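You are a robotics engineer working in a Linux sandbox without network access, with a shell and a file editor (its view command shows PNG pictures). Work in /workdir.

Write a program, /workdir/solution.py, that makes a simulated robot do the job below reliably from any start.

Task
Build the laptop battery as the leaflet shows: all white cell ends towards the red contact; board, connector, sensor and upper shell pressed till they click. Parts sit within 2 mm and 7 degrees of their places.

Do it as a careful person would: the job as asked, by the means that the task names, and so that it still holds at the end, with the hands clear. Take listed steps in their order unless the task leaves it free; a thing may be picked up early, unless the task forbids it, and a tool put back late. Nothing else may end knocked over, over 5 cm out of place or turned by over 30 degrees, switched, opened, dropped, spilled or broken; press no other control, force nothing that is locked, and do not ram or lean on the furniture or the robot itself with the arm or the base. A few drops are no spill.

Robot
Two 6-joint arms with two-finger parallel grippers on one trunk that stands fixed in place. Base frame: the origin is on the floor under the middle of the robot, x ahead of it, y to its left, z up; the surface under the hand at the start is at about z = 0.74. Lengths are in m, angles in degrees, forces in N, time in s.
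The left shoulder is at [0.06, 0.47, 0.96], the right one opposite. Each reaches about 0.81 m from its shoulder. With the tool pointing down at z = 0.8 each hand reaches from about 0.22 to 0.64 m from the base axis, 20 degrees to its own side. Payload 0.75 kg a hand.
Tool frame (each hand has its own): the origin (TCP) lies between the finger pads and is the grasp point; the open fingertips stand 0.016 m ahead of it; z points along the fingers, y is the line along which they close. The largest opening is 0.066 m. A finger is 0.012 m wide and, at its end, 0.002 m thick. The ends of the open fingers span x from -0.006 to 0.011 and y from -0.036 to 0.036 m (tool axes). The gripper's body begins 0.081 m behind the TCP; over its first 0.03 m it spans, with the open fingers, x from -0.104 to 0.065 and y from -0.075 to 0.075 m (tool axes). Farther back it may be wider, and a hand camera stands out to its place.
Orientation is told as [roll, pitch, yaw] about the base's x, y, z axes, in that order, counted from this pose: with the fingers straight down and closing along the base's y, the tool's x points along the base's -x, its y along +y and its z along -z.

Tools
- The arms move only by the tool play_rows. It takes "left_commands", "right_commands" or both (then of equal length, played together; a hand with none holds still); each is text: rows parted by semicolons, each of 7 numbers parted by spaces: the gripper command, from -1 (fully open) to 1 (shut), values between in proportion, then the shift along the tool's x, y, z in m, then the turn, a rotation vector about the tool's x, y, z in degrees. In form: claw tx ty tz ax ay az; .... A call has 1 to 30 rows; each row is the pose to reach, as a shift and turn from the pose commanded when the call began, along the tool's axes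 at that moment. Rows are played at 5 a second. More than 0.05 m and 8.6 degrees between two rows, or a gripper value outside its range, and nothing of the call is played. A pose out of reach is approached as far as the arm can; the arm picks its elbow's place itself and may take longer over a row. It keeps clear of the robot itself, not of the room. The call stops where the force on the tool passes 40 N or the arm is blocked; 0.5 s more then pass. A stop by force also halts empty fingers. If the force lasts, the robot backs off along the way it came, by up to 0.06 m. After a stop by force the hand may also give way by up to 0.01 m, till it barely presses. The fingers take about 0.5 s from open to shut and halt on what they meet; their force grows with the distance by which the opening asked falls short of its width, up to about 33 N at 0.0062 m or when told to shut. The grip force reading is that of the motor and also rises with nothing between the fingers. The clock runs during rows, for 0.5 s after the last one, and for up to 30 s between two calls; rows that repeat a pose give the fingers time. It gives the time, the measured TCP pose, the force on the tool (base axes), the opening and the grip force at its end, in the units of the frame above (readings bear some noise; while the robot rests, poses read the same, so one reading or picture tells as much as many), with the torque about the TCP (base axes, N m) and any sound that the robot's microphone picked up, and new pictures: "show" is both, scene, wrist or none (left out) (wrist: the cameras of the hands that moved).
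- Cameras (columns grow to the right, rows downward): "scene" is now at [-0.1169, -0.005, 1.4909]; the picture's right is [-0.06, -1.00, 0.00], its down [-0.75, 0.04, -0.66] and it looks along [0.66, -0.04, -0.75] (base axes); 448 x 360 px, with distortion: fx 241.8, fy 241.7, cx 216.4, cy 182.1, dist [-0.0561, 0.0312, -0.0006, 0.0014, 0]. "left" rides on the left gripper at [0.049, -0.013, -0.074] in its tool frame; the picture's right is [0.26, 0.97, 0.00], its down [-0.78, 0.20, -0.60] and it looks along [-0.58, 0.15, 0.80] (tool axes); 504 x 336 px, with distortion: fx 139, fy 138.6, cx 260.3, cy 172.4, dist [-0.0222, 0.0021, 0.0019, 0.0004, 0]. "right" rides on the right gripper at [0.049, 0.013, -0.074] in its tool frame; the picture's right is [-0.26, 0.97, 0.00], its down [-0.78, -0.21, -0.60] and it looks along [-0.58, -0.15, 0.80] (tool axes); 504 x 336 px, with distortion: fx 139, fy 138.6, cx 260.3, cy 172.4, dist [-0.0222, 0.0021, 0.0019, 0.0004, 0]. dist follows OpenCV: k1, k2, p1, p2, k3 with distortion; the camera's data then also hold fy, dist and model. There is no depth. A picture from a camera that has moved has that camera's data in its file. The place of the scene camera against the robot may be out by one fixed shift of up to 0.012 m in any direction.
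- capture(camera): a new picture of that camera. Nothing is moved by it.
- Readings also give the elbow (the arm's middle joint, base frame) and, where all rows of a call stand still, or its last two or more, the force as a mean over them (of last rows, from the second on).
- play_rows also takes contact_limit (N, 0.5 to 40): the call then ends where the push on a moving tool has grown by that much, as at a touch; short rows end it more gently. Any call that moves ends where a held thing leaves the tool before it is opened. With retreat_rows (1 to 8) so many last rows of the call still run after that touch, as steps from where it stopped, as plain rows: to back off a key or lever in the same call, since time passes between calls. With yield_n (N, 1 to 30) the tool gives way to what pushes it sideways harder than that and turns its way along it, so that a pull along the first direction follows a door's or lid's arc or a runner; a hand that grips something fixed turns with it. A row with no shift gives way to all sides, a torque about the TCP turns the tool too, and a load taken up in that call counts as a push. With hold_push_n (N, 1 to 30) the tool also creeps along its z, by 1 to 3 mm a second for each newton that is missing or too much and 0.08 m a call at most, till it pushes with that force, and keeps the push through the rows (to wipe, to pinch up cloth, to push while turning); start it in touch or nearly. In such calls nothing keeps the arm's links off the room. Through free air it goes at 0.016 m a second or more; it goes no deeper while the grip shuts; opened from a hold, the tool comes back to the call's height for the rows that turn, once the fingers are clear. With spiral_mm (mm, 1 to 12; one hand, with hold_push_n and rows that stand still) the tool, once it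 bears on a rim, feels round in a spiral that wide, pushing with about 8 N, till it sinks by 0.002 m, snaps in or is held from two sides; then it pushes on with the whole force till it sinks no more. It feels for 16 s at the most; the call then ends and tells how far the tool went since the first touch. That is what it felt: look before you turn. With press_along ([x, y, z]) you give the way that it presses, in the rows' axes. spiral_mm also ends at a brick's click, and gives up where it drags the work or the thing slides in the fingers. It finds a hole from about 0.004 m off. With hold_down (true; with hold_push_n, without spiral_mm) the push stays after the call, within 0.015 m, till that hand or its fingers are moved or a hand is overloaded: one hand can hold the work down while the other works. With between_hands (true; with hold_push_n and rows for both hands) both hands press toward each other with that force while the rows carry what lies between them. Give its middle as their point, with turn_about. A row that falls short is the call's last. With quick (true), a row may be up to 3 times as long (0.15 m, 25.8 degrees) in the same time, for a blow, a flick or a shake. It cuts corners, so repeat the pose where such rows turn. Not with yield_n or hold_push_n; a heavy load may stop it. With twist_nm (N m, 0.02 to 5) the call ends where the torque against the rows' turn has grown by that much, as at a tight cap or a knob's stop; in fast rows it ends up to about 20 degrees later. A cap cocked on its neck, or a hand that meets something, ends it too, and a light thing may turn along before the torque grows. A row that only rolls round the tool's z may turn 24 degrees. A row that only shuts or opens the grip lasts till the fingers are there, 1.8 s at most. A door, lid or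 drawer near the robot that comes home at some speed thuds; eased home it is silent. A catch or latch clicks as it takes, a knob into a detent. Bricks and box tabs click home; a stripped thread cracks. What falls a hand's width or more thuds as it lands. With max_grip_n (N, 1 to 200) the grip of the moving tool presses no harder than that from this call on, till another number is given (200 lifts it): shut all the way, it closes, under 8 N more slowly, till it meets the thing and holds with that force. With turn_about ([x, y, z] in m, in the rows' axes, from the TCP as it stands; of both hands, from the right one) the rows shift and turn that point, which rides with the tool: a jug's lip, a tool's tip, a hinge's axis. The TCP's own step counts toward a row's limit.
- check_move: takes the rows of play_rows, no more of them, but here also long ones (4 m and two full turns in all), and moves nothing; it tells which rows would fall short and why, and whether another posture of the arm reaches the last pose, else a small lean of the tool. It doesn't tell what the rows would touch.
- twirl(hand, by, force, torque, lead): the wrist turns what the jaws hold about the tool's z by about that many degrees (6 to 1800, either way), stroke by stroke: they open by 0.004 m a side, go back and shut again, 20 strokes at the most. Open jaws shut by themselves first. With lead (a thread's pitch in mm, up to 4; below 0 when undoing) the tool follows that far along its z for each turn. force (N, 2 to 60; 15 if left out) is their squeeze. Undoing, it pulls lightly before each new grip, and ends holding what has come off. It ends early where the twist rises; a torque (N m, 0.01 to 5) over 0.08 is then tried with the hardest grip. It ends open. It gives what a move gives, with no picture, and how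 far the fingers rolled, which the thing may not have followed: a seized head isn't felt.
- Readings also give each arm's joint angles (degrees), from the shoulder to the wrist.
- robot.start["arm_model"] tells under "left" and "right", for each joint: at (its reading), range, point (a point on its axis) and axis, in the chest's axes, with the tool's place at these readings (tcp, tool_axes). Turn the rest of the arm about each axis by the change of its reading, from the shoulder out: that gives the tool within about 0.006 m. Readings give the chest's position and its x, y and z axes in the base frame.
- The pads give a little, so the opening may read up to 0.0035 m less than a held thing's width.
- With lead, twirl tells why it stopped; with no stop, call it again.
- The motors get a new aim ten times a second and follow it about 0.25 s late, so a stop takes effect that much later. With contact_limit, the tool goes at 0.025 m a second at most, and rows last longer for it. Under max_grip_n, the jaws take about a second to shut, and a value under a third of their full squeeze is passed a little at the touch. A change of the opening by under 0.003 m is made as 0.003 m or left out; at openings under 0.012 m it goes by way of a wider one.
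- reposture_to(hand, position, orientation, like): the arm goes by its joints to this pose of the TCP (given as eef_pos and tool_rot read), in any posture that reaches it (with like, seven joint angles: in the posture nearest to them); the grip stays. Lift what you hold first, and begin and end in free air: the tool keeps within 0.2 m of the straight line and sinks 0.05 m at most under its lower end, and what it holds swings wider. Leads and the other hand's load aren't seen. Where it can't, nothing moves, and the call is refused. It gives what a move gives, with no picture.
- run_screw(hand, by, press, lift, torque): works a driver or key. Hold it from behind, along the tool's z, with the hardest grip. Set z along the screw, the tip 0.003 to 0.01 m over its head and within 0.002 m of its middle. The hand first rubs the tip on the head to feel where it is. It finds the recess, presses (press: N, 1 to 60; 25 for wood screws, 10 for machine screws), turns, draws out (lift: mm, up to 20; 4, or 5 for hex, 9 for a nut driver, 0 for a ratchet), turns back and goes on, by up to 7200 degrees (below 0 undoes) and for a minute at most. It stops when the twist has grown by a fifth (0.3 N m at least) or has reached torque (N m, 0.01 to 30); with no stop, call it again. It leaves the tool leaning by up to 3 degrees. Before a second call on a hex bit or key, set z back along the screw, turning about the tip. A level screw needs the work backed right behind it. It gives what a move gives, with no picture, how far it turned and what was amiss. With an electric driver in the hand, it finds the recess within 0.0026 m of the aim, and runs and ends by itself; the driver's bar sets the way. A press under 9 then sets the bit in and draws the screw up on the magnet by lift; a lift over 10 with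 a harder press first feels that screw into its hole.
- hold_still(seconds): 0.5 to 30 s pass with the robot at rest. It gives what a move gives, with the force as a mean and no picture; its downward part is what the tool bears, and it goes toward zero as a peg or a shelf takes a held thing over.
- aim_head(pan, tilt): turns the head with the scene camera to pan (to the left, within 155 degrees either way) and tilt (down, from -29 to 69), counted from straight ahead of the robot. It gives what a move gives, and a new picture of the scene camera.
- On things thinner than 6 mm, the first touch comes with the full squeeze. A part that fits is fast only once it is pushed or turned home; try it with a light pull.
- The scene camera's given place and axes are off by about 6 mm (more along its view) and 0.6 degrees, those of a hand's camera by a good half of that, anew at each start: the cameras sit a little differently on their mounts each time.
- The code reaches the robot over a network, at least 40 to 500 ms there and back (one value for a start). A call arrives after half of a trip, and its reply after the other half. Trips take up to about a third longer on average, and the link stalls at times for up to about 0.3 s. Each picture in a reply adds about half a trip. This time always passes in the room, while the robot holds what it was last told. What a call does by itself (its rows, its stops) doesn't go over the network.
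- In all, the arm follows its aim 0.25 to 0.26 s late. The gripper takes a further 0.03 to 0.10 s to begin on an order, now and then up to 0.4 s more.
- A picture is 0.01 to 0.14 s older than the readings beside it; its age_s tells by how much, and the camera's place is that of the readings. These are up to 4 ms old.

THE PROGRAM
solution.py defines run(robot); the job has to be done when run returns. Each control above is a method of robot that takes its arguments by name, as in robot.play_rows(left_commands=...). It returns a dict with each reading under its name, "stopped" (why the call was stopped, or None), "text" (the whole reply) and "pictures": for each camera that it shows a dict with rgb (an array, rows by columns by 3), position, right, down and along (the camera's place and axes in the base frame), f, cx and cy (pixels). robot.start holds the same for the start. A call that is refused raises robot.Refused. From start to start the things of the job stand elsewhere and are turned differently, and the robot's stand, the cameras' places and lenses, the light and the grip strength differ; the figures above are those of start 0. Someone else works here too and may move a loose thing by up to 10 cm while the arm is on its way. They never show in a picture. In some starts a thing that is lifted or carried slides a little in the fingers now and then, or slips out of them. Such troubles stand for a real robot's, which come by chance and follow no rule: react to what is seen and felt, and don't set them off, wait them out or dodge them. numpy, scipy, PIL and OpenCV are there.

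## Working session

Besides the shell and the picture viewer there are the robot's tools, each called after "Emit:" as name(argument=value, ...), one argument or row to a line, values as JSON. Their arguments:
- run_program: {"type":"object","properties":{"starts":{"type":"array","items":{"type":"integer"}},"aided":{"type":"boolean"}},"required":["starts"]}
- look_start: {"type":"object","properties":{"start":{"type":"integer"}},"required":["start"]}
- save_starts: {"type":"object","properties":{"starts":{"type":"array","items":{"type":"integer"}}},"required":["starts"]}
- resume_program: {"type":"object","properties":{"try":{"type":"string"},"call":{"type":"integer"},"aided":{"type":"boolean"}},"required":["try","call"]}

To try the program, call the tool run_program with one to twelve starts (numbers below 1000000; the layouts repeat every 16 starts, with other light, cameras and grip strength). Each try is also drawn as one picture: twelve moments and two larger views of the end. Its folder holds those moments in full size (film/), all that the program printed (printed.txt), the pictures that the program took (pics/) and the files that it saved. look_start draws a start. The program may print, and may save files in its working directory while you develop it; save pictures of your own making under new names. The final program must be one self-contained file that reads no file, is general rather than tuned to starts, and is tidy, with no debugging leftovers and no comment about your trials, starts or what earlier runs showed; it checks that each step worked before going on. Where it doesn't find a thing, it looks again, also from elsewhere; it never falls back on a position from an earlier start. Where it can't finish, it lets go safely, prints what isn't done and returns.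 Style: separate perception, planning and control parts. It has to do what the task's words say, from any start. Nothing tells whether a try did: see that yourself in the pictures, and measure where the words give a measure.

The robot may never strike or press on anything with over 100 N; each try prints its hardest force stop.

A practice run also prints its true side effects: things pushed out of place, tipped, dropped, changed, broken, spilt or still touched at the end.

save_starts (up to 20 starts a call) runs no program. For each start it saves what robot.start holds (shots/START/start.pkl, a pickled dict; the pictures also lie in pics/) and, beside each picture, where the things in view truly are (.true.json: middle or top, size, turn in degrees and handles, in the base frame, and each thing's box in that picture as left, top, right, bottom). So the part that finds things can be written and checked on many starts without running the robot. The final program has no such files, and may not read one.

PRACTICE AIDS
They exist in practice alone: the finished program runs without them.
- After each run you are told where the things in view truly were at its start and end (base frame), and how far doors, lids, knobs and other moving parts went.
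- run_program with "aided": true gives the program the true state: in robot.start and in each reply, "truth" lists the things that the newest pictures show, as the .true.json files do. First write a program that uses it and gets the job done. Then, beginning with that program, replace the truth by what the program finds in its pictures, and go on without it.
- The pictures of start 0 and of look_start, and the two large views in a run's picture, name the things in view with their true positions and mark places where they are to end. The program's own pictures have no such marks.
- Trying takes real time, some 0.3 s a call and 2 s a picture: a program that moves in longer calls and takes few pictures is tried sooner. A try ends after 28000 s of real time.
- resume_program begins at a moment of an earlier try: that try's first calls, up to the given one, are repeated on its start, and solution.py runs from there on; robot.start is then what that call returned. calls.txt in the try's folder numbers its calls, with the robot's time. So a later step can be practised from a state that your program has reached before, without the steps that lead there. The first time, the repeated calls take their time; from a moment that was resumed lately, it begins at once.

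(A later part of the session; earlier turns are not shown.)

```bash
cd /workdir && cat src/i_fit.py; cat dev/build; cat dev/trace.py | head -150
```

```text
# ======================================================================================
# Control: putting parts into the lower shell
# ======================================================================================

class Fitter(Handler):
    """The joints are too soft and sticky to hit a slot exactly. So one corner of a part goes in
    first, with room to spare, and is then pushed against the slot's end, which guides the rest."""

    SPARE = 2.5
    AIMS = (0, 0), (0, 1), (0.6, 0), (-0.6, 1.5), (0, 3), (1.2, 1), (-1.2, 1), (0, -1), (0.6, 2.5), (-0.6, 0)

    def check(self, part, view, carried=False):
        """See how the hand stands to the shell, and the part to the hand."""
        self.bench.register(view)
        self.watch(part, view, self.SLIPPED * (1 if carried else part.kind.plain))

    def snapped(self, part):
        return part.kind.catch > 0 and self.rig.ear.clicked

    def stays(self, part, entry):
        """Whether a part is better left in the lower shell after trouble than lifted out again."""
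        if part.dropped:
            return part.kind.catch > 0 and distance(part.pose, entry.seat)[0] < 20
        return self.snapped(part) or entry.sunk(part.pose)

    def put_in(self, part, place):
        kind = part.kind
        self.rig.make_way(part.holder)
        _, spin, entry = self.planner.entry(part, place)
        part.reframe(spin)
        try:
            if not (self.fold_on if kind is LID else self.lead_in)(part, entry):
                return
        except Trouble:
            if not (part.holder and self.stays(part, entry)):
                raise
        part.place = place if self.snapped(part) else None
        view = self.let_go(part)
        if kind is not LID:
            part.lying = self.bench.seat(place) @ shift(0, 0, 1 + kind.catch / 2)
        if kind is CONNECTOR and not self.snapped(part):
            part.doubt()
        self.review(part, place, view)

    def carry(self, part, tool, slip):
        """Bring a part over the shell, and tell whether it is still held as it was."""
        planned = part.in_hand
        self.check(part, self.rig.travel(part.holder, tool, show=True), True)
        return np.less(distance(planned, part.in_hand), (slip, 8)).all()

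    def lead_in(self, part, entry):
        """Bring a part into its slot and, if it is held near its middle, press it home.
        False if that has to be planned anew."""
        arm, kind = part.holder, part.kind

        def tool(*where, **how):
            return entry.pose(*where, **how) @ inv(part.in_hand)

        if not self.carry(part, tool(kind.mouth + 20, 1, self.SPARE), 3):
            return False
        part.twins, part.evidence = part.twins[:1], part.evidence[:1]
        for count, (across, back) in enumerate(self.AIMS):
            if kind is CONNECTOR or kind is SENSOR and not count:
                self.feel_height(part, entry, tool, count > 0)
            if self.lead_toe(part, entry, tool, across, self.SPARE + back) and self.lower_heel(part, entry, tool):
                arm.bear(entry.last @ inv(part.in_hand), 0.4 * entry.ahead, 3)
                note("level", entry.state(part.pose))  #dev
                if kind is CELL or self.work_down(part, entry, tool):
                    break
            if self.snapped(part) or not self.draw_out(part, RIM - FLOOR + 2.5 - min(entry.state(part.pose)[:2])):
                break
            if count + 1 == len(self.AIMS) or arm.calibration.margin(tool(0)) < 4 and count:
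                self.planner.tried.append(tool(entry.deep, 1, 1.5))
                raise Trouble("the %s does not find its slot" % kind.name)
        for room in 3.5, 5.0:
            if kind.catch and not self.snapped(part) and abs(part.grip) < 20:
                self.grip_anew(part, entry, room)
                self.press(part, arm, -self.bench.shell[:3, 0])
        return True

    def grip_anew(self, part, entry, room):
        """Shift the fingers on a part that stands in its slot, so that they press on its middle and stay
        clear of the rim as it goes home."""
        arm, tips = part.holder, apply(entry.seat @ inv(part.in_hand), finger_cloud(part.width))
        rise, along = max(TABLE_Z + RIM + room - tips[:, 2].min(), 0), 0 if part.kind is BOARD else -part.grip
        note("rise %.1f along %.1f" % (rise, along))  #dev
        if rise < 1 and abs(along) < 3.5:
            return
        arm.relax()
        part.released()
        goal = shift(rise * Z + along * entry.seat[:3, 1]) @ arm.tool
        for _ in range(3):
            arm.grip(part.width + 5)
            arm.move(goal, 4)
            arm.settle(goal, (1.5, 1.5, 0.9))
            arm.grip(0, 5)
            note("regripped gap %.1f" % arm.gap, arm.miss(goal))  #dev
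            if arm.gap > 0.45 * part.width:
                return part.grasped(arm, part.width)
            goal = shift(-Z) @ goal
        raise Trouble("the fingers have not got the %s" % part.kind.name)

    def feel_height(self, part, entry, tool, firmly):
        """Stand a part on the wall beside its slot, clear of the contacts: that tells how far out the hand's
        height is. Pushed firmly, a part that has turned in the fingers comes level again."""
        arm, wall = part.holder, RIM - FLOOR
        beside = dict(across=-4.2, back=3.0 * entry.end * (1 if part.kind is CONNECTOR else -1))
        self.check(part, arm.move(tool(wall + 6, **beside), 4, show=True))
        arm.settle(tool(wall + 3.5, **beside), 0.9)
        arm.move(tool(wall - 5, **beside), 2.5, free=False)
        for force in (5, 8) if firmly else ():
            arm.bear(tool(wall, **beside), -force * Z)
            note("levelling", force, entry.state(part.pose))  #dev
        error = np.mean(entry.state(part.pose)[:2]) - wall
        note("felt", entry.state(part.pose), "error %.1f" % error)  #dev
        arm.relax()
        arm.move(shift(0, 0, 4) @ arm.tool, 2, free=False)
        if abs(error) < 3.8:
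            entry.seat = shift(error * Z) @ entry.seat

    def lead_toe(self, part, entry, tool, across, back):
        """Dip the toe, and tell whether it has gone into the slot."""
        arm, top = part.holder, max(part.kind.mouth, RIM - FLOOR)
        self.check(part, arm.move(tool(top + 5, 1, back, across), 4, show=True))
        tolerance = 1.2 - 0.6 * np.abs(entry.aside)
        arm.settle(tool(top + 3, 1, back, across), tolerance, part.in_hand @ entry.toe)
        note("hover", entry.state(part.pose))  #dev
        arm.move(tool(entry.deep - 0.4, 1, back, across), 2.5, free=False)
        note("dip", entry.state(part.pose), "wanted %.1f" % entry.deep)  #dev
        return entry.state(part.pose).toe < (entry.deep + top) / 2

    def lower_heel(self, part, entry, tool):
        """Push the toe against the slot's end and let the heel down, if need be swinging it from side to side;
        tell whether it may have gone in. It has not if the toe rides out over that end.
        A tall part is pushed less, or it would turn in the fingers."""
        arm, kind = part.holder, part.kind
        ease, ends = min(1, 9 / kind.half[2]), []
        for force, swings in (0.8, [0]), (1.6, [0, 1, -1]), (2.6, [0, 2, -2]):
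            arm.bear(tool(entry.deep - 0.4, 1), ease * force * (entry.ahead - 0.7 * Z), 3)
            state = entry.state(part.pose)
            note("slide", state)  #dev
            if state.back < -4 or entry.strayed(part.pose):
                return False
            ends.append(min(state.back, 0))
            for swing in swings if state.back < 1.2 or force > 2.5 else ():
                yaw = entry.end * np.degrees(swing / 2 / kind.half[1])
                arm.bear(tool(entry.low, entry.slant, 0, swing / 2, yaw),
                         ease * force * (entry.ahead - Z) + 0.3 * swing * entry.aside)
                note("heel", entry.state(part.pose))  #dev
                if kind is not CELL and entry.state(part.pose).back < ends[0] - 2.6:
                    return False
                if entry.state(part.pose).heel < kind.mouth - 1.2:
                    return True
        return kind.catch > 0 and not entry.strayed(part.pose)

    def work_down(self, part, entry, tool):
        """Rock a part under a light push till it is down, and tell whether it is."""
        arm, kind, height = part.holder, part.kind, np.inf
        enough = (kind.catch + kind.mouth) / 2 if kind.catch else 3.2
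        for amount in 0, 1, 1.8, 2.5:
            for along, across in ((1, 1), (-1, -1), (1, -1), (-1, 1)) if amount else ():
                push = amount * (0.5 * along * entry.ahead + 0.3 * across * entry.aside)
                arm.bear(tool(0, yaw=along * across * amount * 15 / kind.half[1]), push - 2.5 * Z, rest=0)
            self.check(part, arm.bear(tool(0), -2.5 * Z, show=True))
            note("down", entry.state(part.pose))  #dev
            before, height = height, max(entry.state(part.pose)[:2])
            if height < kind.catch + 1.2 or before - 0.4 < height < enough or self.snapped(part):
                break
        return height < enough and not entry.strayed(part.pose)

    def press(self, part, arm, inward):
        """Press down harder and harder till a part clicks. A slight slant keeps the shell from tipping."""
        start, most = arm.tool, 8 if not part.kind.catch else 18 if part.holder and part.kind is CONNECTOR else 26
        for force in range(6, most + 1, 2):
            arm.bear(start, force * (0.08 * inward - Z), 1)
            note("press", force, "reads %.0f" % arm.force, -arm.miss(start))  #dev
            if self.snapped(part) or arm.force > 33 or np.linalg.norm(arm.miss(start)) > 7:
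                break

    def review(self, part, place, view):
        """See whether a part that has been let go sits in its place. A click is proof of that."""
        bench, spread = self.bench, part.kind.plain * np.array([1, 1, 3, 3, 3, 1.5])
        bench.register(view)
        if self.snapped(part):
            return bench.seat_part(part, place)
        if part.kind is LID:
            part.lying = bench.seat(place) @ shift(0, 0, 2)
            seen = bench.locate(part, self.rig.look_at_shell(), self.ROUGH)
        else:
            seen = bench.locate(part, [view], spread)
        for goal in () if seen else self.planner.closer_sights(view.arm, part.lying[:3, 3]):
            view = self.rig.travel(view.arm, goal, show=True)
            bench.register(view)
            seen = seen or bench.locate(part, [view], 2 * spread)
        offset = bench.offset(part, place)
        note("review", part.kind.name, offset.ravel(), seen)  #dev
        if not seen:
            bench.lose(part)
            raise Trouble("the %s is not in its place" % part.kind.name)
        if not part.kind.catch and max(np.abs(offset[:, :2]).max(), offset[:, 2].max()) < 3:
            bench.seat_part(part, place)

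    def is_started(self, part, place):
        """Whether a loose part is in its slot, but not home, and pressing on it may help."""
        offset = self.bench.offset(part, place)
        return part.presses < 3 and np.abs(offset[:, :2]).max() < 2.5 and offset[:, 2].max() < part.kind.mouth - 1.0

    def press_home(self, part, place):
        """Press on the higher half of a part that is in its slot."""
        bench, heights = self.bench, self.bench.offset(part, place)[:, 2]
        part.presses += 1
        view = self.press_on(part, min(0.5 * part.kind.half[1], 25 * part.presses) * np.clip(heights[1] - heights[0], -1, 1))
        part.lying = shift((bench.seat(place)[2, 3] - part.lying[2, 3]) / 2 * Z) @ part.lying
        self.review(part, place, view)

    def press_on(self, part, along):
        """Press with the fingertips on top of a part, that far from its middle, and give a picture of it."""
        bench, across = self.bench, heading(part.lying[:3, 1]) - 90

        def point():
            return apply(part.lying, along * Y) + part.kind.half[2] * Z

        cost, arm, tool = self.planner.touch(part, [point() + 3 * Z], (across, across + 180))
        if np.isinf(cost):
            raise Trouble("the %s cannot be pressed" % part.kind.name)
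        self.rig.make_way(arm)
        tool, arm.opening = shift(-point() - 3 * Z) @ tool, 36
        view = self.rig.travel(arm, drawn_back(shift(point()) @ tool, 25), show=True)
        bench.register(view)
        bench.locate(part, [view], self.NEAR / 2)
        arm.opening = 0
        self.touch(arm, shift(point()) @ tool)
        self.press(part, arm, -bench.shell[:3, 0])
        return self.lift_off(arm)

    def fold_on(self, lid, entry):
        """Hook a front corner of the upper shell over the lip, draw it up to the lip, and fold it down.
        It is pressed at once only if it is held near its middle. False if that has to be planned anew."""
        arm, seat, end, central = lid.holder, entry.seat, 1 if lid.grip > 0 else -1, abs(lid.grip) < 62
        corners = LID.half * [(-1, end, -1), (-1, -end, -1), (1, end, -1), (1, -end, -1)]
        inward = seat[:3, 0] - end * seat[:3, 1]

        def tool(height, out=(0, 0), tilt=0.0, roll=0.0):
            tipped = about(shift(corners[0]), [0, 0, 0, -end * tilt, -roll, 0])
            return seat @ shift(-out[0], end * out[1], height) @ tipped @ inv(lid.in_hand)

        def state():
            return apply(inv(seat) @ lid.pose, corners) - corners

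        if not self.carry(lid, tool(26, (65, 0)), 5):
            return False
        arm.move(tool(22), 15)
        arm.settle(tool(20, (0, 0), 0.7, 4), 1.0)
        arm.move(tool(6, (0.5, 0.5), 0.7, 4), 4)
        for count, out in enumerate([(1, 1), (1, 1), (2, 2), (0.3, 2), (2, 0.3)]):
            if count:
                arm.relax()
            arm.move(tool(4.5, out, 0.7, 4), 3, free=False)
            arm.settle(tool(4, out, 0.7, 4), 0.8)
            note("lid hover", state().ravel())  #dev
            arm.bear(tool(-1, out, 0.7, 4), -1.0 * Z, 3)
            note("lid corner", state().ravel())  #dev
            arm.bear(tool(0, (0, 0), 0.7, 4), 1.5 * inward - 1.5 * Z, 3)
            note("lid drawn", state().ravel())  #dev
            arm.bear(tool(0, (0, 0), 0, 4), 1.5 * inward - 2 * Z, 2)
            note("lid edge", state().ravel())  #dev
            arm.bear(tool(0), 1.0 * inward - 3 * Z, 4)
            note("lid folded", state().ravel())  #dev
            self.check(lid, arm.bear(tool(0), -4 * Z, show=True))
            note("lid seen", state().ravel())  #dev
            level = state()[:, 2].max() < 5.5
            if central:
                self.press(lid, arm, 0 * X)
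            note("lid pressed", state().ravel())  #dev
            if self.snapped(lid) or level and (count > 1 or not central):
                break
        return True
#!/bin/bash
cd /workdir; cat src/a_*.py src/[b-z]_*.py dev/trace.py "$@" > solution.py; python3 -m py_compile solution.py
import pickle, time, os
np.set_printoptions(suppress=True,linewidth=220,precision=2)
TR=dict(calls=[],fits=[],t0=time.time(),ims=[],n=0,verbose=True)
def trace_call(arm,free):
    TR['calls'].append((arm.side,arm.chain.inverse(arm.command),arm.q.copy(),arm.way.copy(),free,arm.reply['t'],np.r_[arm.reply[arm.side+'_wrist_force'],arm.reply[arm.side+'_wrist_torque']],arm.gap,arm.opening))
    TR['t']=arm.reply['t']
    txt=[l for l in arm.reply['text'].split('\n') if any(k in l for k in('sound','click','thud','crack','heard'))]
    if txt: note('SOUND',txt)
    if arm.reply['stopped']: note('STOPPED',str(arm.reply['stopped'])[:160].replace('\n',' '))
    if 'out of reach' in arm.reply['text']: note('SHORT',[l[:170] for l in arm.reply['text'].split('\n') if 'out of reach' in l])
    if truth_of(arm.reply): TR['truth']=truth_of(arm.reply)
def fmt(a):
    if hasattr(a,'_fields'): return ' '.join('%s %.1f'%x for x in zip(a._fields,a))
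    if isinstance(a,np.ndarray): return '['+' '.join('%.1f'%x for x in a.ravel())+']'
    if isinstance(a,list) and a and isinstance(a[0],tuple): return ' '.join('('+','.join(str(x) if not isinstance(x,(float,np.floating)) else '%g'%round(float(x),2) for x in t)+')' for t in a)
    return str(a)
def note(*a):
    with open('log.txt','a') as f: print('[%d %.0f]'%(TR['robot']._n,TR.get('t',0)),*map(fmt,a),file=f)
def trace_start(job):
    TR['robot']=job.rig.robot; TR['job']=job
    if 'dev_start' in globals(): dev_start(job)
def state_of(job):
    B=job.bench
    return dict(n=TR['robot']._n,shell=B.shell,play=B.play,clutter=B.clutter.__dict__,
        parts=[dict(p.__dict__,kind=KINDS.index(p.kind),holder=None,place=None if p.place is None else [q is p.place for q in p.kind.places].index(True)) for p in B.parts],
        arms=[dict(cal=(a.calibration.x,a.calibration.P,a.calibration.q),lag=(a.lag.x,a.lag.P),mount=a.mount,gain=a.gain,way=a.way,opening=a.opening,command=a.command) for a in job.rig.arms])
def trace_step(job,kind,place):
    k=[p is place for _,p in job.steps].index(True); note('=== STEP',k,kind.name,'cpu %.0f'%time.process_time())
    os.makedirs('st',exist_ok=True); pickle.dump(state_of(job),open('st/%d.pkl'%k,'wb'))
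def picture_of(view,bodies,others=(),label='',size=330,focus=None):
    o=Outline(view,bodies,others,400)
    px=o.locate(o.edges(bodies))[0] if len(o.edge) else np.array([[0,0],[view.width,view.height]])
    lo,hi=px.min(0)-10,px.max(0)+10
    if focus is not None: lo,hi=focus[:2],focus[2:]
    c,h=(np.add(lo,hi))/2,max(np.subtract(hi,lo).max()/2,35); z=size/(2*h)
    M=np.array([[-z,0,size/2+z*c[0]],[0,-z,size/2+z*c[1]]])
    im=cv2.warpAffine(view.rgb.clip(0,255).astype(np.uint8)[:,:,::-1],M,(size,size),flags=cv2.INTER_CUBIC)
    im=((im/255.)**.7*255).astype(np.uint8)
    for u,v in px@M[:,:2].T+M[:,2]:
        if 0<=u<size-1 and 0<=v<size-1: im[int(v+.5),int(u+.5)]=(255,0,255)
    cv2.putText(im,label,(3,13),0,.42,(0,255,255),1)
    return im
def keep_image(im):
    os.makedirs('fit',exist_ok=True); cv2.imwrite('fit/%03d.jpg'%TR['n'],im,[cv2.IMWRITE_JPEG_QUALITY,92]); TR['n']+=1
def trace_fit(tag,fit,*more):
    if not TR['verbose']: return
    view,place,others=fit.sights[-1]
    note(' fit',TR['n'],tag,'agr %.2f len %d'%(fit.agreement,fit.length),fit.x[:6],*more)
    keep_image(picture_of(view,place(fit.x),others,'%d %s %.2f'%(TR['n'],tag,fit.agreement)))
def trace_end():
    pickle.dump(TR['calls'],open('calls.pkl','wb')); note('real %.0f cpu %.0f'%(time.time()-TR['t0'],time.process_time()))
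def truth_of(o):
    t=o.get('truth',[]); return t['things'] if isinstance(t,dict) else t
def truth_pose(t):
    T=shift(np.array(t['centre'])*1000); n=t['name']
    if 'contact' in n: return T@turn(Z,t['yaw'])
    if n in('control board','connector','heat sensor'): return T@turn(Z,t['yaw']+270)@turn(Y,t['tilt'])
    return T@turn(Z,t['yaw']+90)@turn(X,0)
LIMIT,STEP_LIMIT=3600,900
class Enough(BaseException): pass
def trace_view(view): view.n=TR['robot']._n; view.truth=truth_of(view.arm.reply); view.side=view.arm.side; view.gain=view.arm.gain
def trace_move(job):
    if TR.get('t',0)>LIMIT or TR.get('t',0)-TR['t_step']>STEP_LIMIT: note('OUT OF TIME'); trace_end(); raise Enough
_step=trace_step
def trace_step(job,kind,place): TR['t_step']=TR.get('t',0); _step(job,kind,place)
_run=run
def run(robot):
    try: _run(robot)
    except Enough: print('out of time')
TR['cases']=[]
def true_frame(B):
    y=min((-90,-40,10,60,110,160),key=lambda y:abs(y-B.shell[1,3])); x=min((448,498),key=lambda x:abs(x-B.shell[0,3]))
    return B.shell@shift(-x,-y,-740)
def trace_case(B,part,views,spread,bodies,tag,T,seen):
    start=bodies(np.zeros(len(spread)),UPRIGHT)[0][1]; v=views[-1]; F=true_frame(B); true=None
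    ts=[t for t in v.truth if t['name']==part.kind.name]
    if ts:
        t=min(ts,key=lambda t:np.linalg.norm(apply(F,np.array(t['centre'])*1000)-start[:3,3])); c=apply(F,np.array(t['centre'])*1000)
        true=dict(t,at=c); d=T[:3,3]-c
        note('   truth',tag,'err',d,'tool',d@v.tool[:3,:3],'start off %.1f'%np.linalg.norm(start[:3,3]-c),'tilt',t['tilt'],'' if seen else 'UNSEEN')
    TR['cases'].append(dict(fit=TR['n']-1,tag=tag,kind=KINDS.index(part.kind),start=start,T=T,seen=seen,spread=np.array(spread),true=true,F=F,shell=B.shell,twins=part.twins,
        in_hand=part.in_hand,holder_gap=part.holder.gap if part.holder else None,others=[(KINDS.index(p.kind),p.pose) for p in B.parts if p is not part],
        views=[dict(n=w.n,side=w.side,pose=w.pose,tool=w.tool,gap=w.gap,gain=w.gain,q=w.q) for w in views]))
_end=trace_end
def trace_end(): pickle.dump(TR['cases'],open('cases.pkl','wb')); _end()
```

```bash
cd /workdir && cat src/d_find.py
```

```text
# ======================================================================================
# Perception: what is known of the things on the table
# ======================================================================================

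class Part:
    """One part: loose, held by an arm, or seated in the lower shell."""

    def __init__(self, kind, T):
        self.kind, self.lying = kind, T
        self.holder = self.in_hand = self.width = None
        self.place, self.confirmed, self.shaky = None, False, False
        self.tries = self.regrasps = self.presses = 0
        self.doubt()

    def doubt(self):
        """Leave it open which way round it is."""
        self.twins, self.evidence = self.kind.twins, np.zeros(len(self.kind.twins))

    @property
    def undecided(self):
        return len(self.twins) > 1 and np.ptp(self.evidence) < 6

    @property
    def pose(self):
        return self.holder.tool @ self.in_hand if self.holder else self.lying

    @property
    def grip(self):
        """How far along it from its middle it is held."""
        return (inv(self.in_hand) @ TIP)[1, 3]

    def levelled(self):
        """Its pose if it lies flat."""
        T = self.lying
        if self.kind is CELL:
            turned = swing(T[:3, 1], unit(T[:3, 1] * (1, 1, 0)))
        else:
            up = T[:3, np.abs(T[2, :3]).argmax()]
            turned = swing(up * np.sign(up[2]), Z)
        return about(shift(T[:3, 3]), to_vector(turned)) @ T

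    def at_rest(self):
        """Its pose, no deeper in the table than a hand may be out; contacts and the upper shell never lie askew."""
        kind, T = self.kind, self.levelled() if self.kind in (*CONTACTS, LID) else self.lying
        low = T[2, 3] - (kind.half[0] if kind is CELL else kind.half[np.abs(T[2, :3]).argmax()])
        return shift(max(TABLE_Z - 1.3 - low, 0) * Z) @ T

    def toppled(self):
        """How it would lie after falling to either side, if it stands on a narrow side."""
        T, half = self.at_rest(), self.kind.half
        if self.kind in (CELL, LID) or abs(T[2, 0]) > 0.5:
            return []
        height, across = self.kind.height(T), unit(T[:3, 0] * (1, 1, 0))
        foot = shift(T[:3, 3] - height * Z)
        return [about(foot @ shift(k * half[0] * across), np.r_[0, 0, 0, 90 * k * np.cross(Z, across)]) @ T for k in (-1, 1)]

    def reframe(self, spin):
        """Give the part other axes, as one of its symmetries allows."""
        self.lying = self.lying @ spin
        if self.holder:
            self.in_hand = self.in_hand @ spin

    def grasped(self, arm, width):
        """The shutting fingers bring the part in line with themselves."""
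        T = inv(arm.tool) @ self.lying
        axes = T[:3, :3]
        if self.kind is CELL:
            across = unit(Y - axes[:, 1] * axes[1, 1])
        else:
            across = axes[:, np.abs(axes[1]).argmax()]
        T = about(shift(T[:3, 3]), to_vector(swing(across * np.sign(across[1]), Y))) @ T
        T[1, 3] = 0
        self.holder, self.in_hand, self.width, self.confirmed = arm, T, width, True
        self.tries = self.presses = 0

    def released(self):
        self.lying, self.holder, self.shaky = self.pose, None, True

    @property
    def dropped(self):
        return self.holder.gap < (SHUT if self.kind is BOARD else 0.45 * self.width)


class Sighting(collections.namedtuple("Sighting", "kind pose share agreement twins evidence")):
    """A fitted pose, how well tones and edges bear it out, and which other ways round the part may be."""

    @property
    def seen(self):
        if self.kind is LID:
            return self.agreement > 0.3
        if self.kind is BRIDGE:
            return self.share + 6 * self.agreement > 1.9
        return self.share > 0.15 or self.share > -0.3 and self.agreement > 0.15

    @property
    def score(self):
        return self.share + 2 * self.agreement


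def calibrate_camera(arm, views):
    """Find how the camera truly sits on the hand, from the fingers in its pictures."""
    def sight(view):
        return view, lambda x: fingers(view.pose @ inv(arm.mount @ from_vector(x)), view.gap), ()

    fit = Fit([sight(view) for view in views], [3, 3, 9, 0.35, 0.35, 0.35]).search().search((1.6, 0.8), 300).refine()
    trace_fit("mount " + arm.side, fit)  #dev
    arm.mount = arm.mount @ from_vector(fit.x)


class Bench:
    """The lower shell in its nest, which all positions are told against, the parts and the rest."""

    def __init__(self):
        self.shell, self.play, self.clutter = None, np.zeros(3), None
        self.parts, self.decoys, self.last_seen = [], [], {}

    def seat(self, place):
        return self.shell @ place

    def seat_part(self, part, place):
        part.place, part.lying = place, self.seat(place)

    def nest(self, play):
        return self.shell @ from_vector([play[0], play[1], 0, 0, 0, play[2]])

    @property
    def fixture(self):
        return [(SHELL, self.shell), (NEST, self.nest(self.play))]

    def in_shell(self, part):
        return (np.abs(apply(inv(self.shell), part.pose[:3, 3])[:2]) < (36, 125)).all()

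    def flat_pose(self, part):
        """How a part lies if it lies flat on the table or a rest; None where the ground is uneven."""
        T, cloud, clutter = part.levelled(), part.kind.cloud, self.clutter
        if self.in_shell(part) or clearance(apply(T, cloud), self.fixture) < 0:
            return None
        on_table = clutter.at(clutter.ground, apply(T, cloud)).max() < TABLE_Z + 2.5
        on_rest = clutter.at(clutter.ground, apply(T, 0.4 * cloud)).min() > TABLE_Z + 5
        T[2, 3] = TABLE_Z + REST_HEIGHT * on_rest + part.kind.height(T)
        return T if on_table or on_rest else None

    def solids(self, but=None):
        """What stands in the way of a hand; the shell is told in full for a part that lies in it."""
        fine = but and not but.holder and self.in_shell(but)
        shell = self.fixture if fine else [(SHELL_SOLID, self.shell)]
        return shell + [(TRUNK, UPRIGHT)] + [(part.kind.solid, part.lying) for part in self.parts
                                             if part is not but and not part.holder]

    def around(self, view, but=None):
        """The bodies that may hide something in a hand's picture, or lie behind it."""
        return view.hand + [(part.kind.shape, part.pose) for part in self.parts if part is not but]

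    def liking(self, kind, laid_out, points, on_rest):
        """How likely a part is at some points: near the shell, near where it was, and contacts on their rest."""
        def beyond(spot, radius):
            return (np.linalg.norm((points - spot)[..., :2], axis=-1) - radius).clip(0) / 200

        lost = [beyond(spot, 120).clip(max=0.3) for spot in self.last_seen.get(kind, [])]
        return 0.4 * on_rest * (laid_out and kind in CONTACTS) - beyond(self.shell[:3, 3], 370) - (np.min(lost, 0) if lost else 0)

    def take_stock(self, views, kinds, laid_out):
        """Find the parts that are missing in the list, as they are laid out or as they may have fallen.
        Things that have been mistaken for one count less."""
        listed = [(part.kind.shape, part.pose) for part in self.parts]
        if laid_out:
            survey = Survey(views, listed + [(SHELL_SOLID, self.shell)])
        else:
            survey = Survey(views, [], listed + self.fixture) if LID in kinds else Survey(views, listed, self.fixture)
        for kind in kinds:
            missing, liking = len(kind.places) - len(self.of_kind(kind)), functools.partial(self.liking, kind, laid_out)
            found = [(score - 0.2 * sum(k is kind and distance(T, D)[0] < 15 for k, D in self.decoys), T)
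                     for mark in kind.marks[:1 if laid_out else 2] if missing
                     for score, T in survey.find(kind, mark, missing + 5, liking)]
            found.sort(key=lambda one: -one[0])
            note("found", kind.name, [(round(s, 2), *T[:3, 3].round()) for s, T in found[:missing + 4]])  #dev
            for score, T in found:
                taken = [one for one in self.parts if one.kind is kind or one.confirmed and {kind, one.kind} < {*CONTACTS}]
                if (score > 0.1 and len(self.of_kind(kind)) < len(kind.places)
                        and all(distance(T, one.pose)[0] > 14 for one in taken)):
                    self.parts.append(Part(kind, T))
                    self.parts[-1].confirmed, self.parts[-1].shaky = score > 0.75, not laid_out
        self.clutter = self.clutter or survey.clutter(self.solids())

    def unseen(self, parts, views):
        """Those of some seated parts whose colour does not show in their places."""
        def shown(part):
            half = part.kind.half
            top = apply(part.lying, level(np.linspace(-3, 3, 7), np.linspace(-0.6, 0.6, 9) * half[1], half[2] - 1))
            return survey.plan(part.kind.marks[0].colour, top).mean(1).max()

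        survey = Survey(views, [])
        note("inspect", [(part.kind.name[:7], round(shown(part), 2)) for part in parts])  #dev
        return [part for part in parts if shown(part) < 0.1]

    def of_kind(self, kind):
        return [part for part in self.parts if part.kind is kind]

    def calibrate(self, arm, views):
        """Calibrate an arm afresh by its pictures of the shell, the plainest first; give the share that do not fit."""
        arm.calibration, missed = Calibration(arm.chain), views
        for wide, least in (True, 0.33), (True, 0.3), (True, 0.25), (False, 0.2):
            missed = [view for view in missed if not self.register(view, wide, least)]
        return len(missed) / len(views)

    def fit_shell(self, view, wide=False):
        """Fit the shell and its nest to a hand's picture; the first six numbers tell how far out the arm is."""
        tool, doubt = view.arm.place(view).tool, view.arm.calibration.doubt()

        def place(x):
            back = about(tool, -doubt @ x[:6])
            return [(SHELL, back @ self.shell), (NEST, back @ self.nest(self.play + x[6:]))]

        fit = Fit([(view, place, self.around(view))], [1] * 6 + [0.3, 0.3, 0.1], reach=330.0 if wide else 240.0)
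        if wide:
            fit.search((6.0, 3.0, 1.6), 4000)
        fit.search((1.6, 0.8), 300).refine()
        trace_fit("shell " + view.arm.side, fit)  #dev
        return fit

    def shell_lifted(self, view):
        return np.linalg.norm(self.fit_shell(view).x[:6]) > 3.3

    def register(self, view, wide=False, least=0.2):
        """Correct an arm's calibration by the shell in one of its pictures, and tell whether that fits well enough."""
        arm, fit = view.arm, self.fit_shell(view, wide)
        if fit.agreement < least or fit.length < 300:
            return False
        doubt = arm.calibration.doubt()
        found = np.linalg.solve(doubt, to_vector(inv(from_vector(-doubt @ fit.x[:6]))))
        floor = np.linalg.inv(doubt) * 0.05
        covariance = np.linalg.inv(np.eye(6) + np.linalg.inv(4 * fit.covariance[:6, :6] + floor @ floor.T))
        arm.calibration.learn(found, covariance)
        self.play = (self.play + fit.x[6:]).clip(-1.5, 1.5)
        arm.place(view)
        return True

    def follow(self, part, views, spread, bodies, tag):
        """Fit bodies(x, twin), of which the first is the part, and weigh which way round it is."""
        def fitted(twin, x=None):
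            sights = [(view, lambda x: bodies(x, twin), self.around(view, part) + self.fixture)
                      for view in views]
            fit = Fit(sights, spread, x)
            (fit.search(swarm=600) if x is None else fit).refine()
            body, *beside = bodies(fit.x, twin)
            evidence, share = likeness(views[-1], body, beside + sights[-1][2], 0.7) or (0.0, 0.0)
            if part.kind is CONNECTOR:
                evidence = pins_seen(views[-1], body[1], beside + sights[-1][2])
            elif part.kind is LID:
                evidence = window_seen(views[-1], body[1], beside + sights[-1][2])
            elif part.kind is CELL:
                evidence = 600 * fit.agreement + 120 * share
            return fit, body[1], evidence, share

        fits = [fitted(UPRIGHT)]
        fits += [fitted(twin, None if part.kind is CELL else fits[0][0].x) for twin in part.twins[1:]]
        evidence = part.evidence + [evidence for _, _, evidence, _ in fits]
        order = np.argsort(-evidence, kind="stable")
        order = order[evidence[order] > evidence.max() - 150]
        fit, T, _, share = fits[order[0]]
        trace_fit("%s %s" % (tag, part.kind.name), fit, "share %.2f" % share, evidence - evidence.max())  #dev
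        found = Sighting(part.kind, T, share, fit.agreement, inv(part.twins[order[0]]) @ part.twins[order], evidence[order])
        trace_case(self, part, views, spread, bodies, tag, T, found.seen)  #dev
        return found

    def locate(self, part, views, spread):
        """Fit a part that lies free to pictures of it, and tell whether it is there. Most likely it lies flat.
        It may have fallen over, and a long one may have been pushed along its length."""
        kind, outside, rough = part.kind, not self.in_shell(part), spread[0] > 5
        if kind is MINUS and outside:
            views = [without_rests(view) for view in views]
        if kind is LID or kind in CONTACTS and outside:
            spread = np.minimum(spread, (20, 20, 2.5, 1, 1 if outside else 4, 20))

        def fitted(start, spread):
            return self.follow(part, views, spread, lambda x, twin: [
                (kind.shape, about(shift(start[:3, 3]), x) @ start @ twin)], "lying")

        start, flat = part.at_rest(), self.flat_pose(part)
        found = fitted(start, spread)
        if flat is not None:
            start, spread = flat, np.minimum(spread, (20, 20, 1.2, 1, 1, 20))
            level = fitted(start, spread)
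            found = level if level.score > found.score - 0.2 else found
        if found.score < 1.7 and kind.half[1] > 30 and rough and (kind is LID or outside):
            step, count = min(0.4 * kind.half[1], 25), 3 if kind is LID else 2
            pushed = max((fitted(start @ shift(0, k * step, 0), spread) for k in range(-count, count + 1) if k),
                         key=lambda sighting: sighting.score)
            found = pushed if pushed.score > found.score + 0.2 and pushed.agreement > found.agreement else found
        for start in part.toppled() if outside and (part.shaky or rough) else ():
            fallen = fitted(start, (6, 6, 3, 1, 1, 10))
            if fallen.share > 0.3 and fallen.agreement > found.agreement and fallen.score > found.score + 0.1:
                found = fallen
        seen = found.seen and (part.confirmed or found.score > min(1.5 * part.kind.plain, 0.6))
        if seen:
            part.lying, part.twins, part.evidence, part.shaky = found.pose, found.twins, found.evidence, False
            part.lying = part.lying if self.in_shell(part) else part.at_rest()
            part.confirmed |= found.score > 1
        return seen

    def locate_held(self, part, view, spread):
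        """Fit the way in which a part sits in the fingers; the spread is told at their tips."""
        def bodies(x, twin):
            return [(part.kind.shape, view.tool @ about(TIP, x) @ part.in_hand @ twin)]

        found = self.follow(part, [view], spread, bodies, "held")
        part.in_hand, part.twins, part.evidence = inv(view.tool) @ found.pose, found.twins, found.evidence

    def locate_offered(self, part, views, spread):
        """Where the taking arm, by its own calibration, sees a part that the other hand holds;
        the spread is told along the taker's axes. A thin part seen edge-on fits in several places side by side."""
        start, axes = part.lying, views[-1].tool[:3, :3]

        def fitted(aside):
            def bodies(x, twin):
                T = shift(aside * axes[:, 1]) @ about(pose(axes, start[:3, 3]), x[:6]) @ start
                held = inv(about(TIP, x[6:]) @ part.in_hand)
                return [(part.kind.shape, T @ twin)] + fingers(T @ held, part.holder.gap + 1)

            return self.follow(part, views, np.r_[spread, 0.7, 0.3, 0.7, 2, 2, 1], bodies, "offered")

        found = max(map(fitted, (0, -3, 3) if part.kind is BOARD else (0,)), key=lambda sighting: sighting.score)
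        part.lying, part.twins, part.evidence = found.pose, found.twins, found.evidence
        part.in_hand = part.in_hand @ min(part.kind.twins, key=lambda twin: distance(start @ twin, part.lying)[1])

    def lose(self, part):
        """Strike a part from the list: it is not where or what it was thought to be."""
        if part.holder or part.confirmed:
            self.last_seen.setdefault(part.kind, []).insert(0, part.pose[:3, 3])
        self.decoys += [] if part.holder else [(part.kind, part.lying)]
        self.parts.remove(part)
        part.holder = None

    def offset(self, part, place):
        """How far the ends of a part are from where they belong: aside, along and up."""
        seat = self.seat(place)
        ends = np.outer((-1, 1), part.kind.half[1] * Y)
        offsets = [apply(inv(seat) @ part.pose @ spin, ends) - ends for spin in part.kind.alike[:2]]
        return min(offsets, key=np.linalg.norm)
```

```bash
cd /workdir && cat src/a_geom.py src/b_models.py
```

```text
import collections
import contextlib
import copy
import functools
import itertools
import re

import cv2
import numpy as np
from scipy import sparse
from scipy.sparse.linalg import splu
from scipy.spatial import ConvexHull
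from scipy.spatial.transform import Rotation

# ======================================================================================
# Geometry. Lengths are in mm, angles in degrees, poses are 4 x 4 matrices.
# ======================================================================================

X, Y, Z = np.eye(3)
TABLE_Z = 740.0


def unit(v):
    return np.asarray(v, float) / np.linalg.norm(v)


def pose(R=np.eye(3), t=(0, 0, 0)):
    T = np.eye(4)
    T[:3, :3], T[:3, 3] = R, t
    return T


def shift(*t):
    return pose(t=t[0] if len(t) == 1 else t)


def turn(axis, angle=1.0):
    return pose(cv2.Rodrigues(np.radians(np.asarray(axis, float) * angle))[0])


def inv(T):
    return np.linalg.inv(T)


def apply(T, points):
    """Points moved by a pose, or by each of a stack of poses."""
    offset = T[:3, 3] if T.ndim == 2 else T[..., None, :3, 3]
    return np.asarray(points, float) @ np.swapaxes(T[..., :3, :3], -1, -2) + offset


def from_vector(v):
    """The pose for a shift and a rotation vector."""
    return shift(v[:3]) @ turn(v[3:])


def to_vector(T):
    return np.r_[T[:3, 3], Rotation.from_matrix(T[:3, :3]).as_rotvec(degrees=True)]


def about(frame, v):
    """The motion v, told in the given frame, as a motion of the frame's parent."""
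    return frame @ from_vector(v) @ inv(frame)


def distance(A, B):
    """How far two poses lie apart, in mm and degrees."""
    v = to_vector(inv(A) @ B)
    return np.linalg.norm(v[:3]), np.linalg.norm(v[3:])


def between(A, B, step=30.0, angle=6.0):
    """Poses along the straight way from A to B, without A."""
    v = to_vector(inv(A) @ B)
    count = int(max(np.linalg.norm(v[:3]) / step, np.linalg.norm(v[3:]) / angle)) + 1
    return [A @ from_vector(v * k / count) for k in range(1, count + 1)]


def swing(a, b):
    """The least turn that takes direction a to direction b."""
    axis = np.cross(a, b)
    return turn(axis / (np.linalg.norm(axis) + 1e-12), np.degrees(np.arctan2(np.linalg.norm(axis), a @ b)))


def heading(v):
    return np.degrees(np.arctan2(v[1], v[0]))


def wrap(angle):
    return (angle + 180.0) % 360.0 - 180.0


class Shape:
    """Coloured convex solids and the edges that they show in a picture."""

    CORNERS = np.array(list(itertools.product((0, 1), repeat=3)))
    BOX_EDGES = np.array([(a, a | b) for a in range(8) for b in (1, 2, 4) if not a & b])

    def __init__(self):
        self.planes, self.colours, self.corners = [], [], []
        self.edges = np.zeros((0, 2, 3))

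    def box(self, x, y, z, colour, edges=True):
        span = np.sort(np.array([x, y, z], float))
        corners = span[np.arange(3), self.CORNERS]
        self.planes.append(np.c_[np.r_[np.eye(3), -np.eye(3)], np.r_[-span[:, 1], span[:, 0]]])
        self.colours.append(colour)
        self.corners.append(corners)
        return self.lines(corners[self.BOX_EDGES]) if edges else self

    def hull(self, points, colour):
        self.planes.append(np.unique(ConvexHull(points).equations.round(4), axis=0))
        self.colours.append(colour)
        self.corners.append(np.array(points, float))
        return self

    def patch(self, x, y, z, colour):
        """A flat mark on a face; the span across the face is a single number."""
        spans = [np.array(s, float) if np.ndim(s) else s + np.array([-0.01, 0.01]) for s in (x, y, z)]
        edges = Shape().box(*spans, colour).edges
        flat = [np.ndim(s) for s in (x, y, z)].index(0)
        return self.box(*spans, colour, False).lines(edges[(edges[:, :, flat] == spans[flat][0]).all(1)])

    def lines(self, edges):
        self.edges = np.concatenate([self.edges, np.asarray(edges, float)])
        return self

    def radius(self):
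        return np.linalg.norm(np.concatenate(self.corners), axis=1).max()

    def outline(self, eye):
        """The edges for an eye at that place."""
        return self.edges

    def clearance(self, points):
        """At least how far points lie outside the solids."""
        return np.min([(points @ planes[:, :3].T + planes[:, 3]).max(-1) for planes in self.planes], 0)

    def cast(self, eye, rays, shrink=0.0):
        """Where each ray first enters a solid (in ray lengths), its colour and its normal."""
        first = np.full(len(rays), np.inf)
        colour, normal = np.zeros((2, len(rays), 3))
        for planes, tone in zip(self.planes, self.colours):
            slope = rays @ planes[:, :3].T
            slope[slope == 0] = 1e-9
            t = -(planes[:, :3] @ eye + planes[:, 3] + shrink) / slope
            entry = np.where(slope < 0, t, -np.inf)
            near = entry.max(1)
            hit = (near < np.where(slope > 0, t, np.inf).min(1)) & (near > 0) & (near < first)
            first[hit], colour[hit] = near[hit], tone
            normal[hit] = planes[entry[hit].argmax(1), :3]
        return first, colour, normal


class Rod(Shape):
    """A round bar along y, in lengths of different colours."""

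    SIDES = 24

    def __init__(self, radius, ends, colours):
        super().__init__()
        angles = np.arange(self.SIDES) * 2 * np.pi / self.SIDES
        ring = 1.005 * radius * np.c_[np.cos(angles), np.zeros(self.SIDES), np.sin(angles)]
        self.rings = [ring + y * Y for y in ends]
        for first, second, colour in zip(self.rings, self.rings[1:], colours):
            self.hull(np.r_[first, second], colour)
        for ring in self.rings:
            self.lines(np.stack([ring, np.roll(ring, 1, 0)], 1))

    def disc(self, end, share, colour):
        """A round mark on an end face, as a share of its width."""
        ring = self.rings[end] * (share, 1, share)
        return self.hull(np.r_[ring - 0.01 * Y, ring + 0.01 * Y], colour).lines(np.stack([ring, np.roll(ring, 1, 0)], 1))

    def outline(self, eye):
        across = self.rings[0][:, ::2] - eye[::2]
        bearing = (across[:, 0] * eye[2] - across[:, 1] * eye[0]) / np.linalg.norm(across, axis=1)
        return np.r_[self.edges, [(first[k], second[k]) for k in (bearing.argmin(), bearing.argmax())
                                  for first, second in zip(self.rings, self.rings[1:])]]
# ======================================================================================
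# What the things look like. Every part has its origin in its middle and, when it is in
# place, the axes of the base frame. Tones are told against a table of TABLE_TONE.
# ======================================================================================

TABLE_TONE = np.array([130.0, 130.0, 130.0])
GREY, DARK, BLACK, METAL = (122, 121, 121), (58, 58, 58), (45, 44, 43), (200, 196, 190)
RED, WHITE, LABEL, PINK = (190, 72, 68), (222, 217, 206), (230, 230, 225), (185, 125, 140)
YELLOW, BLUE, ORANGE, GREEN = (205, 177, 55), (75, 115, 192), (225, 132, 65), (68, 156, 91)


def finger_shape(side):
    """One finger of a shut gripper in the tool frame; its inner face is toed in."""
    def inner(x, z):
        return x, side * (0.1 + 0.102 * (16 - z)), z

    def outer(x, z):
        return x, side * (1.5 + 0.44 * (16 - max(z, -38))), z

    face = [(7.8, 16), (-2.1, 16), (-24.6, -45), (18.1, -38)]
    loop = [(19 + 6.8 * np.cos(a), -51.5 + 6.8 * np.sin(a)) for a in np.radians([-90, -60, -30, 0, 25, 50])]
    shape = Shape().box((-19, 17.3), (side * 6.8, side * 24.5), (-85, -57), BLACK, False)
    for corners in (face + [(-25.6, -57), (18.1, -57)], loop + [face[3], (0, -57)]):
        shape.hull([f(*corner) for corner in corners for f in (inner, outer)], BLACK)
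    return shape.lines([(inner(*face[0]), inner(*face[1])), (inner(*face[1]), inner(*face[2])),
                        (inner(*face[0]), inner(*face[3])), (outer(*face[0]), outer(*face[3])),
                        (inner(*face[0]), outer(*face[0])), (inner(1, -0.8), inner(-17.6, -53.7)),
                        (inner(1, -0.8), inner(9, -42))])


OPEN, SHUT = 66.0, 0.15
DOWN = np.diag([-1.0, 1, -1, 1])
TIP = shift(3, 0, 16)
FINGERS = {side: finger_shape(side) for side in (-1, 1)}


def fingers(tool, gap):
    return [(shape, tool @ shift(0, side * gap / 2, 0)) for side, shape in FINGERS.items()]


def grey(tone):
    return tone, tone, tone


def shell_shape():
    """The lower shell; its origin is on the table under its middle."""
    shape = Shape().box((-28, 15.75), (-112, 112), (0, 2.05), grey(108), False)
    shape.box((15.75, 28), (-112, 112), (0, 2.05), grey(52), False)
    shape.box((28, 34), (-112, 112), (-1, 0), grey(75), False)
    for k in (-1, 1):
        shape.box((k * 26.65, k * 28), (-112, 112), (0, 9), grey(105), False)
        shape.box((-28, 28), (k * 110.65, k * 112), (0, 9), grey(105), False)
        shape.box((k * 25, k * 26.65), (-110.65, 110.65), (0, 11.1), grey(112), False)
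        shape.box((-26.65, 26.65), (k * 109.1, k * 110.65), (0, 11.1), grey(112), False)
        shape.box((-25, 15.75), (k * 107.55, k * 109.1), (2.05, 8.25), DARK if k > 0 else RED)
    for x, y, z in (28, 112, (0, 9)), (26.65, 110.65, (9, 11.1)), (25, 109.1, (2.05, 11.1)):
        shape.lines(Shape().box((-x, x), (-y, y), z, GREY).edges)
    shape.box((15.75, 18), (-109.1, 109.1), (2.05, 11), GREY)
    for y in (-102.2, -99.45), (-82.75, -79.95), (-75.15, -72.4), (-37.7, -34), (-2.1, 0.6), (101.45, 104.2):
        shape.box((18, 25), y, (2.05, 9.7), grey(110))
    for y in (-70, 0, 70):
        shape.box((-6.1, -3.1), (y - 32.65, y + 32.65), (2.05, 10.5), grey(135))
        for k, x in itertools.product((-1, 1), ((-25, -23.2), (13.95, 15.75))):
            shape.box(x, (y + k * 32.65, y + k * 31.1), (2.05, 4), grey(70))
    return shape


def nest_shape():
    shape = Shape().box((34.15, 39.55), (-113, 113), (0, 4.25), METAL)
    for k in (-1, 1):
        for x in (-34.15, 34.15), (34.15, 39.55):
            shape.box(x, (k * 113, k * 128), (0, 4.25), METAL)
        for x in (-34.15, -28.87), (28.87, 34.15):
            shape.box(x, (k * 96.3, k * 113), (0, 4.25), METAL)
    return shape


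SHELL, NEST = shell_shape(), nest_shape()
SHELL_SOLID = Shape().box((-28, 28), (-112, 112), (0, 11.1), GREY).box((-34, 39.5), (-128, 128), (0, 4.25), GREY)
TRUNK = Shape().box((-100, 145), (-600, 600), (600, 920), BLACK)
FLOOR, RIM, REST_HEIGHT = 2.05, 11.1, 6.0


UPRIGHT, FACE_UP, FACE_DOWN = np.eye(4), turn(Y, 90), turn(Y, -90)


def turned(rest, step=180, axis=Z):
    return [turn(axis, angle) @ rest for angle in range(0, 360, step)]


class Mark(collections.namedtuple("Mark", "colour height width length rests middle", defaults=[(0, 0, 0)])):
    """A patch of colour over the table, the ways in which a part may lie along it, and where it is on the part."""


class Kind:
    """A kind of part.
    places: where it goes in the lower shell (x, y, turn).
    marks: how it shows from afar as it is laid out, and how else after a fall.
    alike: turns that change nothing. twins: turns that change only its looks.
    mouth, tilt: how high over its seat it meets its neighbours, and how steeply it is led in.
    catch: how high over its seat it is held up till it is pressed and clicks; 0 if it has no catch.
    plain: how plainly it shows against the lower shell, and so how far a picture of it there is trusted."""

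    def __init__(self, name, shape, half, places, marks, alike=(UPRIGHT,), twins=(),
                 mouth=7.65, tilt=10.0, catch=0.0, base=FLOOR, plain=0.8):
        self.name, self.shape, self.half = name, shape, np.array(half, float)
        self.places = [shift(x, y, base + half[2]) @ turn(Z, angle) for x, y, angle in places]
        self.marks, self.alike, self.twins = marks, np.array(alike), np.array([UPRIGHT, *twins])
        self.mouth, self.tilt, self.catch, self.plain = mouth, tilt, catch, plain
        self.cloud = self.half * np.array(list(itertools.product((-1, 1), np.linspace(-1, 1, 3 + int(half[1] / 8)), (-1, 1))))
        self.solid = Shape().hull(np.concatenate(shape.corners).clip(-self.half, self.half), GREY)

    def height(self, T):
        """How high its middle is over the ground when it is turned so."""
        return self.half[2] if self is CELL else np.abs(T[2, :3]) @ self.half


def contact(name, colour, places, glare=0.0, plain=0.4):
    """Bright things look a little larger than they are, by their glare."""
    shape = Shape().box(*np.outer(np.add((2, 20, 9), glare), (-1, 1)), colour)
    for k in (-1, 1):
        shape.patch((2 + glare) * k, (-16, 16), (-4.5, 4.5), grey(150))
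    marks = Mark(colour, 22, 6, 40, [UPRIGHT]), Mark(colour, 6, 18, 40, [FACE_UP])
    return Kind(name, shape, (2, 20, 9), [(-4.6, y, 90) for y in places], marks, alike=turned(UPRIGHT),
                mouth=RIM - FLOOR, plain=plain)


CHIPS = -32.0, 0.0, 32.0


def board_shape():
    shape = Shape().box((-1, 1), (-50, 50), (-4.4, 9), YELLOW).box((-3.1, 3.1), (-50, 50), (-9, -4.4), grey(68))
    for k, y in itertools.product((-1, 1), CHIPS):
        shape.box((k, 2.55 * k), (y - 6.9, y + 6.9), (-2.2, 6), grey(78))
    return shape


PIN_PITCH = 4.1


def connector_shape():
    shape = Shape().box((-3, 3), (-17, 17), (-12, 12), BLUE)
    for y in PIN_PITCH * np.arange(-3, 4):
        shape.box((-2, 2), (y - 0.8, y + 0.8), (12, 12.02), (200, 180, 130), False)
    return shape


def sensor_shape():
    return Shape().box((-3.3, 3.3), (-8.3, 8.3), (-9.3, 9.3), ORANGE).patch(-3.3, (-5.2, 5.2), (-2.7, 5.9), (190, 185, 180))


def cell_shape():
    return Rod(9, (-32.5, -23.7, 32.5), (WHITE, GREEN)).disc(0, 0.39, grey(160)).disc(-1, 0.84, grey(160))


def lid_shape():
    shape = Shape().box((-28, 28), (-112, 112), (-7.5, 7.5), grey(114))
    return shape.patch((-20.05, 14.15), (-25.4, 95.15), 7.5, LABEL).patch((17.8, 25.3), (-72.4, -37.7), 7.5, BLACK)


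MINUS = contact("minus contact", grey(50), [105], plain=0.2)
BRIDGE = contact("bridge contact", WHITE, [35, -35], 0.13)
PLUS = contact("plus contact", RED, [-105])
BOARD = Kind("control board", board_shape(), (3.1, 50, 9), [(21.5, 51.0, 0)],
             [Mark(YELLOW, 7, 14, 100, turned(FACE_UP), (0, 0, 2))], twins=[turn(X, 180)], tilt=4.0, catch=1.0)
CONNECTOR = Kind("connector", connector_shape(), (3, 17, 12), [(21.5, -55.05, 0)],
                 [Mark(BLUE, 7, 24, 34, [FACE_UP]), Mark(BLUE, 20, 8, 34, [UPRIGHT])], twins=[turn(X, 180)], catch=4.0)
SENSOR = Kind("heat sensor", sensor_shape(), (3, 8, 9), [(21.5, -91.1, 0)],
              [Mark(ORANGE, 7, 18, 18, turned(FACE_UP, 90)), Mark(ORANGE, 7, 18, 18, turned(FACE_DOWN, 90)[:2] + [UPRIGHT])],
              twins=[turn(X, a) for a in (90, 180, 270)], tilt=17.0, catch=1.0)
CELL = Kind("battery cell", cell_shape(), (9, 32.5, 9),
            [(x, y, 0) for x in (6.35, -15.55) for y in (70, 0, -70)], [Mark(GREEN, 11, 18, 56, turned(UPRIGHT), (0, 4.4, 0))],
            alike=turned(UPRIGHT, 10, Y), twins=[shift(0, 8.8, 0) @ turn(Z, 180)], mouth=18.0, tilt=7.0)
LID = Kind("upper battery shell", lid_shape(), (28, 112, 7.5), [(0, 0, 0)],
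           [Mark(LABEL, 15, 34, 120, turned(UPRIGHT), (-3, 35, 7.5))], twins=[shift(-5.9, 69.75, 0) @ turn(Z, 180)],
           mouth=17.0, tilt=0.7, catch=1.0, base=9.0)
CONTACTS = MINUS, BRIDGE, PLUS
KINDS = *CONTACTS, BOARD, CONNECTOR, SENSOR, CELL, LID
```

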